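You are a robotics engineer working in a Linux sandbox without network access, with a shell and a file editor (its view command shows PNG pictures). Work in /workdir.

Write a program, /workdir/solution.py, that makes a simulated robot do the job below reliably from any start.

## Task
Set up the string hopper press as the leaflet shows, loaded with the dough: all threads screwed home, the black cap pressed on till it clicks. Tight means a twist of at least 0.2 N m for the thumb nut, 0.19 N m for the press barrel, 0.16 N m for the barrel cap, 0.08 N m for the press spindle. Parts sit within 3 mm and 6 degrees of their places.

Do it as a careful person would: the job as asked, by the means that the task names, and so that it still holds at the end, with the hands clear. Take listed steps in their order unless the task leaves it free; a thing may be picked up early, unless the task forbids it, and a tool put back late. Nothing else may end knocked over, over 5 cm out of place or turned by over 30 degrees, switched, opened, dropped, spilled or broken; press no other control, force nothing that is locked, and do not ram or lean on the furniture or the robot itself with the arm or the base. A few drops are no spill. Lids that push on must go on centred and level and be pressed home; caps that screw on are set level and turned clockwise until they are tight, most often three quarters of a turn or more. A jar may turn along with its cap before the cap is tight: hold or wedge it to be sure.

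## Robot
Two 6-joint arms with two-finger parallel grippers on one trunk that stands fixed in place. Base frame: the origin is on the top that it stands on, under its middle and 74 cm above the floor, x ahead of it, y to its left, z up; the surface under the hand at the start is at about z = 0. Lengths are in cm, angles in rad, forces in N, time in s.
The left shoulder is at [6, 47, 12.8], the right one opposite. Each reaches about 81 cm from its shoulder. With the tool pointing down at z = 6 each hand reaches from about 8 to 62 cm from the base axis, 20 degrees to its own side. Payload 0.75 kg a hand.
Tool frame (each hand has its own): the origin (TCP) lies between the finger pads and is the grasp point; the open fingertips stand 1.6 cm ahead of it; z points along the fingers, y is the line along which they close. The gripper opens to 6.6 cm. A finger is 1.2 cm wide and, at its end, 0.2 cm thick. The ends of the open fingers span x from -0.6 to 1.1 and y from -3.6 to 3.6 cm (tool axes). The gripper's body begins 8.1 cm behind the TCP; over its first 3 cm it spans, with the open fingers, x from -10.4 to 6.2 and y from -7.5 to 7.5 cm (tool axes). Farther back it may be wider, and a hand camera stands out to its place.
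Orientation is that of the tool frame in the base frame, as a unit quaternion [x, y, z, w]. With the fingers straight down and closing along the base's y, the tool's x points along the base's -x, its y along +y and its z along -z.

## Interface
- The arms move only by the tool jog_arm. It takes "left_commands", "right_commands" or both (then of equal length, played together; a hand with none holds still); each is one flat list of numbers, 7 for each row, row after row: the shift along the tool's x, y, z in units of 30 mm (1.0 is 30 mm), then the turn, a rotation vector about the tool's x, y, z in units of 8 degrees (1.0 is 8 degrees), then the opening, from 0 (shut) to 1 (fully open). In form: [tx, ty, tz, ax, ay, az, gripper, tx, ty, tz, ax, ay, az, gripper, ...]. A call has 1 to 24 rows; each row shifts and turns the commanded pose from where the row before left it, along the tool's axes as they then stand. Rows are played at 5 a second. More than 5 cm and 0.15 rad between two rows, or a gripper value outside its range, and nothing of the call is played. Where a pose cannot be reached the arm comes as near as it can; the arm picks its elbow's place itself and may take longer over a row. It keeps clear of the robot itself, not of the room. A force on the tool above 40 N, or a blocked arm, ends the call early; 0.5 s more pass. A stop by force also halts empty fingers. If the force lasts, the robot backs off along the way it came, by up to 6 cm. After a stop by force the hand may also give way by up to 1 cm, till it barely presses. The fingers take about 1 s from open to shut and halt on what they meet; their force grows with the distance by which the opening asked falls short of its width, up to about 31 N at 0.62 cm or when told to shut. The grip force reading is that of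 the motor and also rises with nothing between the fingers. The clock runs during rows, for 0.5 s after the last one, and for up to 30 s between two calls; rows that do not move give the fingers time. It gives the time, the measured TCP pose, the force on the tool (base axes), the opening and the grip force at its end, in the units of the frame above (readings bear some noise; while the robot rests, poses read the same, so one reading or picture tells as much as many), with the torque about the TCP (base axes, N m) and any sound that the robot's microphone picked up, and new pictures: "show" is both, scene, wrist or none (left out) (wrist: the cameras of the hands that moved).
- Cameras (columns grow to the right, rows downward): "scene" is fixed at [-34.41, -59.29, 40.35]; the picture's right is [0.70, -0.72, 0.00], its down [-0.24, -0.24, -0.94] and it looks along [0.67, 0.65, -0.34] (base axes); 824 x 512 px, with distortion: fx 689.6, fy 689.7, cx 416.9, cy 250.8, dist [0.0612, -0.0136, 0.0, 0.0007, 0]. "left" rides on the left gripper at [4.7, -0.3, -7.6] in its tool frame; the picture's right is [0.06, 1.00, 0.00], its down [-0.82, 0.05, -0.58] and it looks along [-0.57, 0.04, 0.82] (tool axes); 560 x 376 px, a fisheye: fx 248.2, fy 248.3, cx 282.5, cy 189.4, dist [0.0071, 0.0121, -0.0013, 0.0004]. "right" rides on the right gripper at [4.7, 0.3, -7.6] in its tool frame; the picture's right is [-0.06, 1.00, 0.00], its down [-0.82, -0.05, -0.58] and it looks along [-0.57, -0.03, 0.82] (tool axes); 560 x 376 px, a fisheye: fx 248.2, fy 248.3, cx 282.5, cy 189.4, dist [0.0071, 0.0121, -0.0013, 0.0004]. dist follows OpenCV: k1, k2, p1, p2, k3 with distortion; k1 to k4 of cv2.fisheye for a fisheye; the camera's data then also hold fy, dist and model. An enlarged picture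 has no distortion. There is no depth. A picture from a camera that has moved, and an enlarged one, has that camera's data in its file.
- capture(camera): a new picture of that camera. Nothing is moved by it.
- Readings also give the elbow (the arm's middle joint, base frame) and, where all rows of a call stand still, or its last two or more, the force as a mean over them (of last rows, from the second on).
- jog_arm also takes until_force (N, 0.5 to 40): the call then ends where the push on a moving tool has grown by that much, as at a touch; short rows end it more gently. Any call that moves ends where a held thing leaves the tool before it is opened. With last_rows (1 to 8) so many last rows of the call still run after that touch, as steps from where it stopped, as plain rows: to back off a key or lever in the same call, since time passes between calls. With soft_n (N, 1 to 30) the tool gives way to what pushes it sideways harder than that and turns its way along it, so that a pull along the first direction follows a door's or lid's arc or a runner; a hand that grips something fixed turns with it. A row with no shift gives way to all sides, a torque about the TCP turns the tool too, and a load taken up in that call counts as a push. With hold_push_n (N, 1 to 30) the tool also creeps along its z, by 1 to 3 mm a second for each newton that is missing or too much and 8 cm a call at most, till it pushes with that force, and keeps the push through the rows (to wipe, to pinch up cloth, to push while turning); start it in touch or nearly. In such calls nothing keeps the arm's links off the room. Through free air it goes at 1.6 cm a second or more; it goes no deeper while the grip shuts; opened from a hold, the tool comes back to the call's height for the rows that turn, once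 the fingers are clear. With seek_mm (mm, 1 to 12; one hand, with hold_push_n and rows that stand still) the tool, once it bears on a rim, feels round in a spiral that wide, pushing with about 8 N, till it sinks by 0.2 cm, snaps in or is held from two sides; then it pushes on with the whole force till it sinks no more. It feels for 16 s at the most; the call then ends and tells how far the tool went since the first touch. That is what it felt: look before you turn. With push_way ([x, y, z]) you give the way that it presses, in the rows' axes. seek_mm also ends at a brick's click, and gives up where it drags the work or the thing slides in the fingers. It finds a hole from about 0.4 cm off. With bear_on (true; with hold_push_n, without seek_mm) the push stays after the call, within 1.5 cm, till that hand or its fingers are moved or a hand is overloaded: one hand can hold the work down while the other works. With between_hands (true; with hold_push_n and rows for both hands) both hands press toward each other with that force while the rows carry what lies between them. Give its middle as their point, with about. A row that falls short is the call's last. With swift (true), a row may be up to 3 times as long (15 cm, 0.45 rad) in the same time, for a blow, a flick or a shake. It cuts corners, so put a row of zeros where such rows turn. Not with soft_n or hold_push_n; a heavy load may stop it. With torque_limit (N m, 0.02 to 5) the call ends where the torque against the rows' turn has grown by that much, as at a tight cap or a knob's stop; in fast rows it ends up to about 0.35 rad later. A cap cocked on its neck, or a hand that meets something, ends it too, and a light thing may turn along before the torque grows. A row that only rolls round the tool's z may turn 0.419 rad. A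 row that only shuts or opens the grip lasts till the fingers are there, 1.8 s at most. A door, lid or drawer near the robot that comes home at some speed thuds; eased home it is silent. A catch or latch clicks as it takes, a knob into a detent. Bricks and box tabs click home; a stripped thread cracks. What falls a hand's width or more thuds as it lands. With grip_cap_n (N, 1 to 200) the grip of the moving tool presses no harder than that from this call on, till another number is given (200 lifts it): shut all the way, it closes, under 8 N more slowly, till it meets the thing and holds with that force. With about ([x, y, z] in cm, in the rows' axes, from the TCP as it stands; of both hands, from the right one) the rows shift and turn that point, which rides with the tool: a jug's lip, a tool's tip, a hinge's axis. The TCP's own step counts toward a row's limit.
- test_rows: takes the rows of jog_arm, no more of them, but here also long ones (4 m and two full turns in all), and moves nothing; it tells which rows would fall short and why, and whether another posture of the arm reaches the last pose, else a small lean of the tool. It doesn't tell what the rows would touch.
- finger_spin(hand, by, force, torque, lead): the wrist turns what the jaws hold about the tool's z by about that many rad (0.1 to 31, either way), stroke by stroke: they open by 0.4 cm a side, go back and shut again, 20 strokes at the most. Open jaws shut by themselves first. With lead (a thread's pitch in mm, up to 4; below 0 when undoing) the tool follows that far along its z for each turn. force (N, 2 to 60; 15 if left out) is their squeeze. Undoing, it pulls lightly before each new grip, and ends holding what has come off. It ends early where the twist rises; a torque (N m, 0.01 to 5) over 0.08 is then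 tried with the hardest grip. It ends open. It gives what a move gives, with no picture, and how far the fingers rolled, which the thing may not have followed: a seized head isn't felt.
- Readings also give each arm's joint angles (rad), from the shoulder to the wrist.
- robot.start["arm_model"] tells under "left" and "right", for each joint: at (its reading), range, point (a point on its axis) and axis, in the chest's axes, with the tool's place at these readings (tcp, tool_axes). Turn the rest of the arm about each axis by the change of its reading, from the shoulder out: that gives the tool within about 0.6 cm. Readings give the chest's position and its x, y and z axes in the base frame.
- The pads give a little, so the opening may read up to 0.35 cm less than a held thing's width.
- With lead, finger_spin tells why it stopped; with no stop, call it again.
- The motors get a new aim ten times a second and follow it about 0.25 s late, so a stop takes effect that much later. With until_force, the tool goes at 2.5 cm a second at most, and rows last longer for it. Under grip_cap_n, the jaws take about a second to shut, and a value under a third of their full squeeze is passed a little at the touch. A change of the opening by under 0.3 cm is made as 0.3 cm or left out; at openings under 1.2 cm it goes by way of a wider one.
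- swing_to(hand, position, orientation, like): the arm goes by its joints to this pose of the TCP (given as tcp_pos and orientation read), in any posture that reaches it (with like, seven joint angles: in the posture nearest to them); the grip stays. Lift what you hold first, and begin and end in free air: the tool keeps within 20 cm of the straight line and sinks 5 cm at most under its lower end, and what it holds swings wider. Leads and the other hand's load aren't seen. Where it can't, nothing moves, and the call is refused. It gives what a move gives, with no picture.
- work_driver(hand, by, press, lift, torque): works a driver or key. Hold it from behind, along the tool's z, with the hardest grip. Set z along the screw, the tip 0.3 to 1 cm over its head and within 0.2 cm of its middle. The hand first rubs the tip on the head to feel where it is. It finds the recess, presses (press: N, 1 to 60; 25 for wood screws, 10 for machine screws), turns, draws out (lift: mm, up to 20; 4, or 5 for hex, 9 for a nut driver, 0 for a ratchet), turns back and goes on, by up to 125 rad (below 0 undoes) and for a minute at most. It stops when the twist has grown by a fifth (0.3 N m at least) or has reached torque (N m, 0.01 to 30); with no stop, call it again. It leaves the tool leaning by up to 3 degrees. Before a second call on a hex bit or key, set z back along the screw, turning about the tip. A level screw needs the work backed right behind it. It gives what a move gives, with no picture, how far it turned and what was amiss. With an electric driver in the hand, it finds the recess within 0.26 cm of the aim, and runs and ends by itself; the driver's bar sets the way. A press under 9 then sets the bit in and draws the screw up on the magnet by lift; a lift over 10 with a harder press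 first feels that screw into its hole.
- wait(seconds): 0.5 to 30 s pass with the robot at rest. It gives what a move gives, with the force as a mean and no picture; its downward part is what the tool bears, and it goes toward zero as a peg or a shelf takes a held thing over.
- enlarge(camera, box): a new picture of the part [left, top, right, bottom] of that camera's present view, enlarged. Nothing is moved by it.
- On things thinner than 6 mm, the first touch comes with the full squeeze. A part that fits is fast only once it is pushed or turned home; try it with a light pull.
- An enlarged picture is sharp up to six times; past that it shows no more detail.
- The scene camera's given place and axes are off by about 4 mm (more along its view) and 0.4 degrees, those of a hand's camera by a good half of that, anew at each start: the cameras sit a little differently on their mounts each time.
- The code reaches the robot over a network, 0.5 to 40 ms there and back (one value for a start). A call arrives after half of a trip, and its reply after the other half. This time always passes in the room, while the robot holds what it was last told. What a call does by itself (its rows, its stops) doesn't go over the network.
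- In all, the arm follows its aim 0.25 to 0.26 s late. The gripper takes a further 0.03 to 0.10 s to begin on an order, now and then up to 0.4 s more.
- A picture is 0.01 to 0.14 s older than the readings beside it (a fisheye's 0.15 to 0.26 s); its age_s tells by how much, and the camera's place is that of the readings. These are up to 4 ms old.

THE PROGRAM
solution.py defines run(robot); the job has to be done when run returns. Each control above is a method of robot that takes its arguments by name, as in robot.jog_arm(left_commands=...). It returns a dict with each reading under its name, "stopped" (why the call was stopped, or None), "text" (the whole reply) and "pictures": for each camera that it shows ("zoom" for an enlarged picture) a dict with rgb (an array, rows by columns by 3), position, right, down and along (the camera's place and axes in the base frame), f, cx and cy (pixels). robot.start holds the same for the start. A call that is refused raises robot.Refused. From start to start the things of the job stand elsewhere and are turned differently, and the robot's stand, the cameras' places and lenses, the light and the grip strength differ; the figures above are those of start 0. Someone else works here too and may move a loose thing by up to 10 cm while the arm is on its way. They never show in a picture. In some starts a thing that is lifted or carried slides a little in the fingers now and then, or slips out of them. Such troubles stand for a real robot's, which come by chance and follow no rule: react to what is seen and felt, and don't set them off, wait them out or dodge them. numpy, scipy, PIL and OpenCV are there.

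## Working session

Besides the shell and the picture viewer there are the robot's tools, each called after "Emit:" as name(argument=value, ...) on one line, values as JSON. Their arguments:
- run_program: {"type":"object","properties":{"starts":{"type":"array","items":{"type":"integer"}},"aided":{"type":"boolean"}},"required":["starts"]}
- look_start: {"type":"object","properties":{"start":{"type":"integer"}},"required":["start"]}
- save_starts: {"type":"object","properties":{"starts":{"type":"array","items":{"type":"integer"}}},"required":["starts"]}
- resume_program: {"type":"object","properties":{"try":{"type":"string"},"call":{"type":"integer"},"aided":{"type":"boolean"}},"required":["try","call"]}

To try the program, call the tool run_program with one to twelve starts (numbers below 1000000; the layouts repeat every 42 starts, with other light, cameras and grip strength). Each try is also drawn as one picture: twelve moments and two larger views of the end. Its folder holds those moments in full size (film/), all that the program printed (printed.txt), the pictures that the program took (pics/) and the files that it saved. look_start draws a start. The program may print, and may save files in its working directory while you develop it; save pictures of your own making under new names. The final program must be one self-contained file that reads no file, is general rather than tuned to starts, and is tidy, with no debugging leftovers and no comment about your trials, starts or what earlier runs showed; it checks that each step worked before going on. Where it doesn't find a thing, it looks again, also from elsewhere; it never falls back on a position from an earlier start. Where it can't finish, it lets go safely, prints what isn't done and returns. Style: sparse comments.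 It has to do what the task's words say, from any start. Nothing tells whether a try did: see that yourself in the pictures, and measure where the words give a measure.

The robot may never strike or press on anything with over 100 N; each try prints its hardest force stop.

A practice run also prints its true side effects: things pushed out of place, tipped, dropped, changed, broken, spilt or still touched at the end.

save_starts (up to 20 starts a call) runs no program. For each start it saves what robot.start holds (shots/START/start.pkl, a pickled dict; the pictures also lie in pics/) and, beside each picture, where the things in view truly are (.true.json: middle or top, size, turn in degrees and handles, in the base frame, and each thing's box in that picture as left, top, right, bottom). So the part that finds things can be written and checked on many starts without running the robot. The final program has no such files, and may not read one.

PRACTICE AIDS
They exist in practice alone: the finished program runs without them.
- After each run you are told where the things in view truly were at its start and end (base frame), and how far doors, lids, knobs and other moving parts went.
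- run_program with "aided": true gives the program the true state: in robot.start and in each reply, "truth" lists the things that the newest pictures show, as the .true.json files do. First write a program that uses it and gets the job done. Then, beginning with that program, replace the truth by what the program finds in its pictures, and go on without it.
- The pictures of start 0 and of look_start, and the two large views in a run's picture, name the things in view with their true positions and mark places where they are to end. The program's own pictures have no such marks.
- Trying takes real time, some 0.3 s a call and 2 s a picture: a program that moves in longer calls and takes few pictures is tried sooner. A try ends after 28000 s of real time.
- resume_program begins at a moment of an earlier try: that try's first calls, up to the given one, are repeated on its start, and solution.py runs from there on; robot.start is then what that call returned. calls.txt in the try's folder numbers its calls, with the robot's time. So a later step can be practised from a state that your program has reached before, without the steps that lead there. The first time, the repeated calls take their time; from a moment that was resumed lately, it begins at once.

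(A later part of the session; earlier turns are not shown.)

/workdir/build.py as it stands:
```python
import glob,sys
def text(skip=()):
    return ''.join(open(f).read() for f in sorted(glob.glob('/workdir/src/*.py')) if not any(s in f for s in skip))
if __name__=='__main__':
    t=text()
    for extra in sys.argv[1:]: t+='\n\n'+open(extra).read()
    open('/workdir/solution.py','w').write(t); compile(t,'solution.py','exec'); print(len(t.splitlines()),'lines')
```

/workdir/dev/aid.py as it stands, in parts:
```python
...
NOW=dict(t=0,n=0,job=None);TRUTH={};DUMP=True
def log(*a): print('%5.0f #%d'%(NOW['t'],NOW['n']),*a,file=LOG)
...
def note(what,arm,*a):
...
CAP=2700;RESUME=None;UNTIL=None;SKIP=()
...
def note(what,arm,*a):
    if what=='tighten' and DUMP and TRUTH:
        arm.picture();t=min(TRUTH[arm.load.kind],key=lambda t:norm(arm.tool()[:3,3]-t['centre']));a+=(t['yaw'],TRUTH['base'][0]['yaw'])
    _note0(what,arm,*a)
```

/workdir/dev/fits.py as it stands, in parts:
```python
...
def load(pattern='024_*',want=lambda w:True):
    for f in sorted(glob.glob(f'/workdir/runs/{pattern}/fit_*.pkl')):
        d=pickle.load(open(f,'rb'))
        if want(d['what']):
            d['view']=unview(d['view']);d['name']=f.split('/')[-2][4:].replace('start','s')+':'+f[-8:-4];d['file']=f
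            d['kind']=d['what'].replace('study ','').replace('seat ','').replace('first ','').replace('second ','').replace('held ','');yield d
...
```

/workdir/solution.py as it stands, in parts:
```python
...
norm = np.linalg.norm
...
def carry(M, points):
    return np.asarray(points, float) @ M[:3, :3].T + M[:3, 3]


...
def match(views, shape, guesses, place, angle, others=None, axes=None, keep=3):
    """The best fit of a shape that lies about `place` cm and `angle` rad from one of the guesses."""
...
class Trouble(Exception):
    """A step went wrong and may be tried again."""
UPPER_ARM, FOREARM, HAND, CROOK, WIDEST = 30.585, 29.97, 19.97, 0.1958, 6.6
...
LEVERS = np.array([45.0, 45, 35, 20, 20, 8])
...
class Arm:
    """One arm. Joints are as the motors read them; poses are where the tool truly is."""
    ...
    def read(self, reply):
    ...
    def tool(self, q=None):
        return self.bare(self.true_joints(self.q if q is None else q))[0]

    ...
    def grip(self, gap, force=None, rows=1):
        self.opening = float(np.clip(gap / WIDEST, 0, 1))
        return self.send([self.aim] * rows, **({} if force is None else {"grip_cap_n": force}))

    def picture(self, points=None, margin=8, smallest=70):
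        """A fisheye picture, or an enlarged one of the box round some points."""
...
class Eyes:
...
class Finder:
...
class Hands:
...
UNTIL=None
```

```bash
cd /workdir && cat src/e_arm.py
```

```text
# ---------------------------------------------------------------- arms

class Trouble(Exception):
    """A step went wrong and may be tried again."""


UPPER_ARM, FOREARM, HAND, CROOK, WIDEST = 30.585, 29.97, 19.97, 0.1958, 6.6
LOWEST = np.array([-3.0, -1.75, 0.36, -2.2, 0.2, -3.0])
HIGHEST = np.array([3.0, 1.17, 3.0, 2.2, 2.16, 3.0])
LEVERS = np.array([45.0, 45, 35, 20, 20, 8])
SAG = {"barrel": 15, "cap": 11, "bridge": 10, "piston": 6}


def about(angle, i, j):
    R = np.zeros(np.shape(angle) + (3, 3))
    R[..., i, i] = R[..., j, j] = np.cos(angle)
    R[..., j, i], R[..., i, j], R[..., 3 - i - j, 3 - i - j] = np.sin(angle), -np.sin(angle), 1
    return R


def about_y(angle):
    return about(angle, 2, 0)


def about_z(angle):
    return about(angle, 0, 1)


class Arm:
    """One arm. Joints are as the motors read them; poses are where the tool truly is."""

    def __init__(self, robot, hand, arms):
        self.robot, self.hand, self.arms = robot, hand, arms
        self.side = 1 if hand == "left" else -1
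        self.signs = np.array([-self.side, 1, 1, -self.side, 1, -self.side])
        self.shoulder = np.add(robot.start["arm_model"][hand]["point"][1], robot.start["chest position"])
        self.faults = np.zeros(FAULTS.shape)
        self.read(robot.start)
        self.lens = View(robot.start["pictures"][hand])
        self.bracket = inverse(self.bare(self.q)[0]) @ self.lens.pose
        self.aim, self.drift, self.synced = self.q.copy(), np.zeros(6), False
        self.opening = min(self.gap / WIDEST, 1.0)
        self.load, self.clicked, self.slipped = None, False, False

    @property
    def mount(self):
        return frame(turn(self.faults[13:]), self.faults[10:13]) @ self.bracket

    def read(self, reply):
        key = self.hand + "_"
        if key + "joint angles" not in reply:
            return
        q = np.delete(reply[key + "joint angles"], 2) * self.signs
        J = self.jacobian(q)[:3]
        miss = reply[key + "tcp_pos"] - self.bare(q)[0][:3, 3]
        self.q = q + J.T @ np.linalg.solve(J @ J.T + 1500 * np.eye(3), miss)
        self.gap, self.squeeze = reply[key + "finger_gap"], reply[key + "finger_force"]
        self.force = np.array(reply.get(key + "mean force", reply[key + "ft_force"]))
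        self.twist = -np.dot(reply[key + "torque"], self.bare(q)[0][:3, 2])

    def bare(self, q):
        """Tool frames, elbows and wrists for ideal joints."""
        q = np.asarray(q, float)
        swivel = about_z(q[..., 0])
        elbow = self.shoulder + UPPER_ARM * (swivel @ about_y(q[..., 1] + CROOK))[..., 2]
        R = swivel @ about_y(q[..., 1] + q[..., 2])
        wrist = elbow + FOREARM * R[..., 2]
        R = R @ about_z(q[..., 3]) @ about_y(q[..., 4]) @ about_z(q[..., 5])
        M = np.zeros(q.shape[:-1] + (4, 4))
        M[..., :3, :3], M[..., :3, 3], M[..., 3, 3] = R, wrist + HAND * R[..., 2], 1
        return M, elbow, wrist

    def true_joints(self, q, faults=None):
        return q + fault_terms(np.asarray(q, float)) @ (self.faults if faults is None else faults)

    def tool(self, q=None):
        return self.bare(self.true_joints(self.q if q is None else q))[0]

    def jacobian(self, q):
        M = self.bare(q + 1e-5 * np.eye(7, 6, -1))[0]
        w = (M[1:, :3, :3] @ M[0, :3, :3].T)[:, [2, 0, 1], [1, 2, 0]]
        return np.c_[M[1:, :3, 3] - M[0, :3, 3], w].T * 1e5

    def solve(self, M):
        """Joints for true tool poses, and whether they lie within the arm's range."""
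        M = np.asarray(M)
        w = M[..., :3, 3] - HAND * M[..., :3, 2] - self.shoulder
        swivel = np.arctan2(w[..., 1], w[..., 0])
        bend = np.arccos(np.clip(((w ** 2).sum(-1) - UPPER_ARM ** 2 - FOREARM ** 2) / (2 * UPPER_ARM * FOREARM), -1, 1))
        upper = (np.arctan2(norm(w[..., :2], axis=-1), w[..., 2])
                 - np.arctan2(FOREARM * np.sin(bend), UPPER_ARM + FOREARM * np.cos(bend)))
        R = np.swapaxes(about_z(swivel) @ about_y(upper + bend), -1, -2) @ M[..., :3, :3]
        ideal = np.stack([swivel, upper - CROOK, bend + CROOK, np.arctan2(R[..., 1, 2], R[..., 0, 2]),
                          np.arccos(np.clip(R[..., 2, 2], -1, 1)), np.arctan2(R[..., 2, 1], -R[..., 2, 0])], -1)
        q = ideal
        for _ in range(3):
            q = q + ideal - self.true_joints(q)
        return q, ((q > LOWEST) & (q < HIGHEST)).all(-1) & (bend > 0.05)

    def call(self, name, **arguments):
        try:
            reply = getattr(self.robot, name)(**arguments)
        except self.robot.Refused as refusal:
            raise Trouble(f"{name} was refused: {refusal}") from None
        for arm in self.arms:
            arm.read(reply)
        self.clicked |= any(line.startswith("heard") and ("snap" in line or "click" in line)
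                            for line in reply["text"].split("\n"))
        self.slipped |= "left the tool" in (reply["stopped"] or "")
        return reply

    def lose_aim(self):
        self.aim, self.drift, self.synced = self.q.copy(), np.zeros(6), False

    def sync(self):
        """In free air: names the present pose as the commanded one, so that it is known again."""
        if not self.synced:
            aim = self.q + self.play(self.q).mean(0)
            M = self.bare(aim)[0]
            try:
                self.call("swing_to", hand=self.hand, position=M[:3, 3].tolist(),
                          orientation=Rotation.from_matrix(M[:3, :3]).as_quat().tolist(),
                          like=np.insert(aim * self.signs, 2, 0).tolist())
            except Trouble:
                return
            self.aim, self.drift, self.synced = aim, np.zeros(6), True

    def row(self, step):
        return [*(step[:3, 3] / 3), *(turn_vector(step) / (8 * DEG)), self.opening]

    def permits(self, path, stray):
        """Asks whether the robot would let the arm pass these joints, and stray by some cm from the last."""
        lead_in = np.linspace(self.aim, path[0], 6, endpoint=False)
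        poses = list(self.bare(np.r_[lead_in, path])[0])
        poses += [moved(poses[-1], stray * way) for way in (X, Y, -X, -Y)]
        rows = [self.row(inverse(a) @ b) for a, b in zip(poses, poses[1:])]
        text = self.call("test_rows", **{self.hand + "_commands": np.ravel(rows).tolist()})["text"]
        short = re.search(r"fall short: rows? ([\d, ]+)", text)
        return not short or int(re.findall(r"\d+", short[1])[-1]) < len(lead_in)

    def play(self, q):
        """By how much the aim has to lead each joint before it slides down and before it slides up."""
        reach = UPPER_ARM * np.sin(q[1] + CROOK) + FOREARM * np.sin(q[1] + q[2])
        sag = SAG.get(self.load.kind, 0) if self.load else 0
        return 1e-3 * np.array([[-3, -8 - 0.72 * reach - sag, -14, -3.5, -5, -4], [3, -sag, 0, 3.5, 5, 4]])

    def send(self, aims, **options):
        """Plays joint aims as rows, one each fifth of a second."""
        reply = None
        while len(aims):
            rows, here, last = [], self.bare(self.aim)[0], self.aim
            while len(aims) and len(rows) < 24:
                for share in 0.7 ** np.arange(12):
                    aim = last + share * (aims[0] - last)
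                    step = inverse(here) @ self.bare(aim)[0]
                    if norm(step[:3, 3]) < 4.8 and norm(turn_vector(step)) < 0.147:
                        break
                aims = aims[1:] if share == 1 else aims
                rows.append(self.row(step))
                here, last = here @ step, aim
            reply = self.call("jog_arm", **{self.hand + "_commands": np.ravel(rows).tolist()}, **options)
            self.aim = last
            if reply["stopped"] or "as far as the arm can" in reply["text"]:
                self.lose_aim()
                raise Trouble(f"the {self.hand} arm was stopped: {reply['stopped'] or 'out of reach'}")
        return reply

    def follow(self, path, speed=3.0, **options):
        """Moves through joint waypoints at up to `speed` cm a row, leading each joint by its friction."""
        points = [self.q]
        for q in path:
            points += list(np.linspace(points[-1], q, 2 + int(abs(q - points[-1]).max() / 0.03))[1:])
        points = np.array(points)
        M = self.bare(points)[0]
        turns = Rotation.from_matrix(np.swapaxes(M[1:, :3, :3], 1, 2) @ M[:-1, :3, :3]).magnitude()
        cost = np.r_[0, np.cumsum(np.maximum(norm(np.diff(M[:, :3, 3], axis=0), axis=1) / speed, turns / 0.135) + 1e-9)]
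        count = int(cost[-1] + 1)
        pace = np.r_[0.3, 0.7, np.ones(count - 2), 0.7, 0.3] if count > 2 else np.ones(count)
        marks = np.cumsum(pace) / pace.sum() * cost[-1]
        aims, lead, before = [], self.aim - self.q, self.q
        for q in np.stack([np.interp(marks, cost, joint) for joint in points.T], 1):
            low, high = self.play(q) + self.drift
            lead = np.where(q - before > 3e-4, high, np.where(q - before < -3e-4, low, np.clip(lead, low, high)))
            aims.append(q + lead)
            before = q
        return self.send(aims + aims[-1:], **options)

    def line(self, goal, speed=1.5, **options):
        start = self.tool()
        step = difference(goal, start)
        shares = np.linspace(0, 1, 2 + int(norm(step[:3]) / 1.5 + norm(step[3:]) / 0.15))[1:]
        path, reached = self.solve([stepped(start, share * step) for share in shares])
        if not reached[-1] or abs(np.diff(np.r_[[self.q], path], axis=0)).max() > 1.0:
            raise Trouble("a straight move leaves the arm's range")
        return self.follow(path, speed, **options)

    def roll(self, angle, rate=0.4, **options):
        """Turns the last joint alone; tells whether a rising twist ended the turn."""
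        count = int(abs(angle) / rate) + 1
        rows = [[0, 0, 0, 0, 0, angle / count / (8 * DEG), self.opening]] * count
        for first in range(0, count, 24):
            reply = self.call("jog_arm", **{self.hand + "_commands": np.ravel(rows[first:first + 24]).tolist()}, **options)
            if reply["stopped"]:
                self.lose_aim()
                return True
        self.aim = self.aim + angle * np.eye(6)[5]
        return False

    def rest(self, rows=1):
        """Takes the strain off the joints, so that they stop creeping."""
        return self.send([self.q + self.play(self.q).mean(0) + self.drift] * rows)

    def settle(self, goal, point=(0, 0, 0), across=0.05, along=0.1, angle=0.01, tries=10, way=Z):
        """Nudges a few joints at a time until a point of the tool is at its goal."""
        stalls, edge = np.zeros(6), np.zeros(6)
        subsets = np.indices((2,) * 6).reshape(6, -1).T[1:]
        W = np.diag([1 / across] * 3 + [1 / angle] * 3)
        W[:3, :3] += np.outer(way, way) * (1 / along - 1 / across)
        for attempt in range(tries + 1):
            here = self.tool()
            miss = W @ difference(goal @ frame(p=point), here @ frame(p=point))
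            if norm(miss) < 1.25 or attempt == tries:
                return norm(miss) < 2.5
            J = self.jacobian(self.q)
            J[:3] += cross(J[3:].T, here[:3, :3] @ point).T
            A = (W @ J) * subsets[:, None, :]
            At = np.swapaxes(A, 1, 2)
            steps = np.linalg.solve(At @ A + 300 * np.eye(6), (At @ miss)[..., None])
            scatter = (A ** 2).sum((1, 2)) * 0.0007 ** 2
            want = steps[np.argmin((((A @ steps)[..., 0] - miss) ** 2).sum(1) + scatter), :, 0]
            low, high = self.play(self.q) + self.drift
            middle, width, ways, before = (low + high) / 2, (high - low) / 2, np.sign(want), self.q
            lead = np.where(ways == edge, self.aim - before + ways * stalls * 0.12 * width,
                            middle + ways * width * np.where(abs(want) > 0.006, 0.9, 0.65))
            lead = np.clip(np.where(ways == 0, middle, lead), middle - 4 * width, middle + 4 * width)
            self.send([before + want + lead] * 2)
            slid = (self.q - before) * ways > 0.001
            self.drift += np.where(slid, 0.2 * (self.aim - self.q - middle - ways * width), 0)
            stalls, edge = np.where(slid | (ways != edge), 0, stalls) + (~slid), ways

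    def grip(self, gap, force=None, rows=1):
        self.opening = float(np.clip(gap / WIDEST, 0, 1))
        return self.send([self.aim] * rows, **({} if force is None else {"grip_cap_n": force}))

    def picture(self, points=None, margin=8, smallest=70):
        """A fisheye picture, or an enlarged one of the box round some points."""
        if points is None:
            view = View(self.call("capture", camera=self.hand)["pictures"][self.hand])
        else:
            self.lens.pose = self.tool() @ self.mount
            pixels = np.clip(self.lens.project(points), 0, self.lens.size)
            half = np.clip(np.ptp(pixels, axis=0).max() / 2 + margin, smallest / 2, 150)
            middle = np.clip((pixels.min(0) + pixels.max(0)) / 2, half, self.lens.size - half)
            box = np.r_[middle - half, middle + half].round().astype(int).tolist()
            view = View(self.call("enlarge", camera=self.hand, box=box)["pictures"]["zoom"])
        return self.masked(view, self.q, self.gap)

    def masked(self, view, q, gap):
        """Gives a view its true pose and marks what the fingers and the rim of the lens hide."""
        view.pose, view.q, view.gap, view.arm = self.tool(q) @ self.mount, q, gap, self
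        hidden = np.zeros_like(view.free)
        for side in (-1, 1):
            for corners in FINGER_COVER:
                line = np.concatenate(np.linspace(corners, np.roll(corners, -1, 0), 8, axis=1))
                pixels = view.pixels(carry(inverse(self.mount), (line + (0, gap / 2, 0)) * (1, side, 1)))
                cv2.fillPoly(hidden, [np.clip(pixels, -2e4, 2e4).round().astype(np.int32)], 1)
        if view.fisheye is not None:
            rows, columns = np.indices(hidden.shape)
            hidden[np.hypot(columns - view.centre[0], rows - view.centre[1]) > 1.09 * view.f[0]] = 1
        view.free = 1 - cv2.dilate(hidden, np.ones((5, 5), np.uint8))
        return view

    def sight_fingers(self):
        """Finds the camera's true place on the hand from the outlines of the open fingers."""
        self.grip(WIDEST, rows=2)
        lines, views = finger_lines(self.gap), [self.picture()]
        for side in (-1, 1):
            corners = np.array([(1, 0, 1.6), (2, 1.0, -2.5), (-0.6, -0.7, -1)]) + (0, self.gap / 2, 0)
            views.append(self.picture(carry(self.tool(), corners * (1, side, 1)), 14))
        for view in views:
            view.pose, view.free = self.mount, np.ones_like(view.free)
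        wide = views[0]
        points, _, normals, _, _ = outline(wide, lines, np.eye(4), 5.0)
        shifts = np.mgrid[-0.9:0.91:0.06, -0.9:0.91:0.06, -1.4:1.41:0.2].reshape(3, -1).T
        pixels = wide.pixels(carry(inverse(self.mount), points) + shifts[:, None])
        light = cv2.GaussianBlur(np.log(wide.rgb[..., 0] + np.float32(14)), (0, 0), 1.0)
        inside, outside = (cv2.remap(light, (pixels + k * normals).astype(np.float32), None, cv2.INTER_LINEAR)
                           for k in (-2, 2))
        guess = frame(p=self.mount[:3, :3] @ shifts[np.clip(outside - inside, -0.2, 0.5).mean(1).argmax()])
        fit = refine(views[1:], lines, guess, belief(guess, 0.5, 0.003), 7.0, spacing=8.0)
        if fit.score > 0.5:
            self.bracket = inverse(fit.pose) @ self.mount
        return fit.score > 0.5


FINGER_COVER = [np.array(corners) for corners in (
    [(0.82, 0, 1.5), (0.82, 0.2, 1.5), (2.0, 2.7, -4.2), (2.7, 3.3, -5.2), (-0.2, 5.5, -9.5), (-3.4, 2, -9),
     (-2.9, 0.62, -5.4), (-0.18, 0, 1.5)],
    [(0.82, 0, 1.5), (2.7, 0.5, -4.6), (3.3, 0.7, -5.4), (3.3, 3.0, -5.4), (1.8, 4.5, -9), (0.8, 0.5, -9), (-2.9, 0.62, -5.4)])]


def finger_lines(gap):
    edges = (([(0.82, 0.188, 1.5), (1.98, 2.638, -4.2)], (1, 1, 0.3)), ([(-0.18, 0, 1.5), (-2.55, 0.664, -5)], -Y),
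             ([(0.82, 0, 1.5), (-0.18, 0, 1.5)], Z - Y))
    return Shape(*[Wire(np.add(ends, (0, gap / 2, 0)) * (1, side, 1), np.multiply(out, (1, side, 1)))
                   for ends, out in edges for side in (-1, 1)], colour="black")


# likely sizes of six joint offsets, the sag of four joints, and the camera's shift and turn on the hand
FAULTS = np.array([0.02, 0.02, 0.02, 0.05, 0.03, 0.05, 0.015, 0.012, 0.015, 0.008, 0.025, 0.02, 0.05, 0.004, 0.004, 0.002])


def fault_terms(q):
    """How each fault of the arm shows in each joint."""
    upper, fore = q[..., 1] + CROOK, q[..., 1] + q[..., 2]
    sf, cf, s3, c3, s4, c4 = (f(a) for a in (fore, q[..., 3], q[..., 4]) for f in (np.sin, np.cos))
    hand = cf * c3 * s4 + sf * c4
    terms = np.zeros(q.shape[:-1] + (6, len(FAULTS)))
    terms[..., :6] = np.eye(6)
    terms[..., 1, 6], terms[..., 2, 7] = np.sin(upper) + 0.7 * sf + 0.2 * hand - 1, sf + 0.3 * hand - 1
    terms[..., 3, 8], terms[..., 4, 9] = -sf * s3 * s4, sf * c3 * c4 + cf * s4
    return terms


class Sightings:
    """Views of the base, from which the faults of both arms are worked out."""

    def __init__(self, arms):
        self.arms, self.seen, self.places = arms, [], []

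    def add(self, view, fit, anew=False):
        if anew or not self.places:
            self.places.append(np.r_[fit.pose[:2, 3], np.arctan2(fit.pose[1, 0], fit.pose[0, 0])])
        spread = np.linalg.inv(fit.information + 1e-3 * np.eye(6)) + np.diag([0.06 ** 2] * 3 + [0.003 ** 2] * 3)
        self.seen.append((self.arms.index(view.arm), len(self.places) - 1, view.q, inverse(view.pose) @ fit.pose,
                          np.linalg.cholesky(np.linalg.inv(spread)).T))

    def solve(self):
        """Returns where the base stands."""
        size = len(FAULTS)
        x = np.concatenate([arm.faults for arm in self.arms] + self.places)
        prior = np.r_[1 / FAULTS, 1 / FAULTS, np.full(len(x) - 2 * size, 1e-3)] ** 2
        for _ in range(4):
            H, g = np.diag(prior), -prior * x * (np.arange(len(x)) < 2 * size)
            for k, epoch, q, relative, weight in self.seen:
                arm, own, place = self.arms[k], slice(k * size, (k + 1) * size), 2 * size + 3 * epoch
                joints = arm.true_joints(q, x[own])
                tool = arm.bare(joints)[0]
                seen = tool @ frame(turn(x[own][13:]), x[own][10:13]) @ arm.bracket @ relative
                miss = weight @ difference(shift(*x[place:place + 2]) @ spin(x[place + 2]), seen)
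                slope, J = np.zeros((6, len(x))), arm.jacobian(joints) @ fault_terms(q)
                J[:3, 10:13] = J[3:, 13:] = tool[:3, :3]
                J[:3] += cross(J[3:].T, seen[:3, 3] - tool[:3, 3]).T
                slope[:, own], slope[[0, 1, 5], place + np.arange(3)] = J, -1
                slope, trust = weight @ slope, 1 / (1 + miss @ miss / 30)
                H, g = H + trust * slope.T @ slope, g + trust * slope.T @ miss
            x = x + np.linalg.solve(H, g)
        for k, arm in enumerate(self.arms):
            arm.faults = x[k * size:(k + 1) * size]
        self.places = list(x[2 * size:].reshape(-1, 3))
        return shift(*x[-3:-1]) @ spin(x[-1])
```

```bash
cd /workdir && cat > dev/drop.py <<'EOF'
# practice only: let go of a part on purpose, to try the recovery
DROPS={}
def _let_fall(arm,stage):
    L=DROPS.get(arm.load.name) if arm.load else None
    if L and L[0]==stage:
        L.pop(0);t=arm.load;log('>>>>> DROP',t.name,stage,'at',carry(arm.tool()@t.in_hand,t.shape.middle),'base',NOW['job'].room.base[:2,3])
        arm.grip(min(t.grip.width+0.8,WIDEST),200,2);arm.grip(0,t.grip.force,2);arm.slipped=True;arm.picture()
        log('>>>>> NOW',[(u['centre'],u['tilt']) for u in TRUTH.get(t.kind,[])])
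        raise Trouble('left the tool (on purpose)')
_station=Eyes.station
def _st(s,arm,*a,**k):
    if sys._getframe(1).f_code.co_name=='line_up': _let_fall(arm,'out')
    return _station(s,arm,*a,**k)
Eyes.station=_st
_lower=Hands.lower
def _lo(s,arm,*a,**k):
    if sys._getframe(1).f_code.co_name=='line_up': _let_fall(arm,'over')
    return _lower(s,arm,*a,**k)
Hands.lower=_lo
_follow=Arm.follow
def _fo(s,path,*a,**k):
    if s.load and sys._getframe(2).f_code.co_name=='line_up' and sys._getframe(1).f_code.co_name=='travel':
        L=DROPS.get(s.load.name)
        if L and not isinstance(L[0],str):
            P=np.array([s.q]+list(path));c=np.r_[0,np.cumsum(norm(np.diff(P,axis=0)*LEVERS,axis=1))];x=L[0]*c[-1]
            _follow(s,list(P[1:][c[1:]<x])+[np.array([np.interp(x,c,j) for j in P.T])],*a,**k);_let_fall(s,L[0])
    return _follow(s,path,*a,**k)
Arm.follow=_fo
_rum=Finder.rummage
def _ru(s,thing,centre):
    t=time.process_time();r=_rum(s,thing,centre);log('rummaged',thing.name,len(r),'cpu %.0f'%(time.process_time()-t),[(u['centre'],u['tilt']) for u in TRUTH.get(thing.kind,[])]);return r
Finder.rummage=_ru
EOF
cat > dev/cfg.py <<'EOF'
RESUME=('028_start27','steel disc');UNTIL='piston';CAP=1500
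DROPS={'steel disc':['out','over'],'dough':['out'],'barrel':['out']}
EOF
cat > final.py <<'EOF'
import glob,re,ast
t=''.join(open(f).read() for f in sorted(glob.glob('/workdir/src/*.py')))
t=''.join(l for l in t.splitlines(True) if not re.match(r'\s*note\(',l))
assert 'note(' not in t
compile(t,'solution.py','exec');open('/workdir/solution.py','w').write(t);print(len(t.splitlines()),'lines')
EOF
python final.py; python -m pyflakes solution.py 2>&1 | head; python build.py dev/aid.py dev/drop.py dev/cfg.py
```

```text
2602 lines
python3.13: No module named pyflakes
2786 lines
```

Emit:
resume_program(try="028_start27", call=1345, aided=true)

```text
start 27: the program ran to its end; ended at 2705 s after 1411 calls; force stops 0; side effects: none; picture: runs/030_start27/film.png
truly, at the start (base frame, cm): press base middle [38.5, 1.5, 4.5], turned -93.0 degrees; steel saucer middle [34.7, 43.5, 1.7], turned 71.0 degrees; press bridge middle [45.3, 31.7, 2.6], turned -92.0 degrees; steel disc middle [19.6, -17.7, 1.5], turned 6.0 degrees; star disc middle [18.4, 38.4, 1.0], turned -117.0 degrees; ribbon disc middle [24.9, 32.1, 1.5], turned 19.0 degrees; noodle disc middle [14.4, 16.9, 0.6], turned -165.0 degrees; dough roll middle [30.6, -33.8, 3.3], turned -123.0 degrees; press piston middle [21.3, -38.2, 2.3], turned -52.0 degrees; hand wheel middle [33.6, -21.3, 1.7], turned -89.0 degrees; thumb nut middle [38.1, 28.4, 1.8], turned -132.0 degrees; thumb nut middle [47.0, 17.4, 1.8], turned -174.0 degrees; press barrel middle [43.6, -17.3, 5.2], turned 91.0 degrees; barrel cap middle [38.4, -31.3, 2.6], turned -163.0 degrees; press spindle middle [22.4, -31.6, 2.2], turned 156.0 degrees; wheel cap middle [48.8, -35.3, 1.7], turned -38.0 degrees
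truly, at the end (base frame, cm): press base middle [16.9, 1.6, 4.5], turned -72.0 degrees; steel saucer middle [19.2, 2.2, 3.2], turned -166.0 degrees; press bridge middle [19.2, 2.4, 7.7], turned 108.0 degrees; star disc middle [9.0, 6.1, 2.8], turned -132.0 degrees; ribbon disc middle [11.0, -0.2, 2.8], turned -75.0 degrees; noodle disc middle [12.9, -6.5, 2.8], turned -72.0 degrees; dough roll middle [19.0, 2.5, 10.6], turned 168.0 degrees; press piston middle [21.3, -38.3, 2.3], turned -51.0 degrees; hand wheel middle [33.6, -21.3, 1.7], turned -89.0 degrees; thumb nut middle [17.0, 9.2, 8.4], turned 94.0 degrees; thumb nut middle [21.3, -4.5, 8.4], turned 170.0 degrees; press barrel middle [19.2, 2.4, 11.8], turned -81.0 degrees; barrel cap middle [38.4, -31.3, 2.6], turned -162.0 degrees; press spindle middle [23.1, -29.3, 2.2], turned 81.0 degrees; wheel cap middle [48.8, -35.4, 1.7], turned -38.0 degrees; bridge board middle [34.6, 28.6, 1.0], turned -92.0 degrees
```

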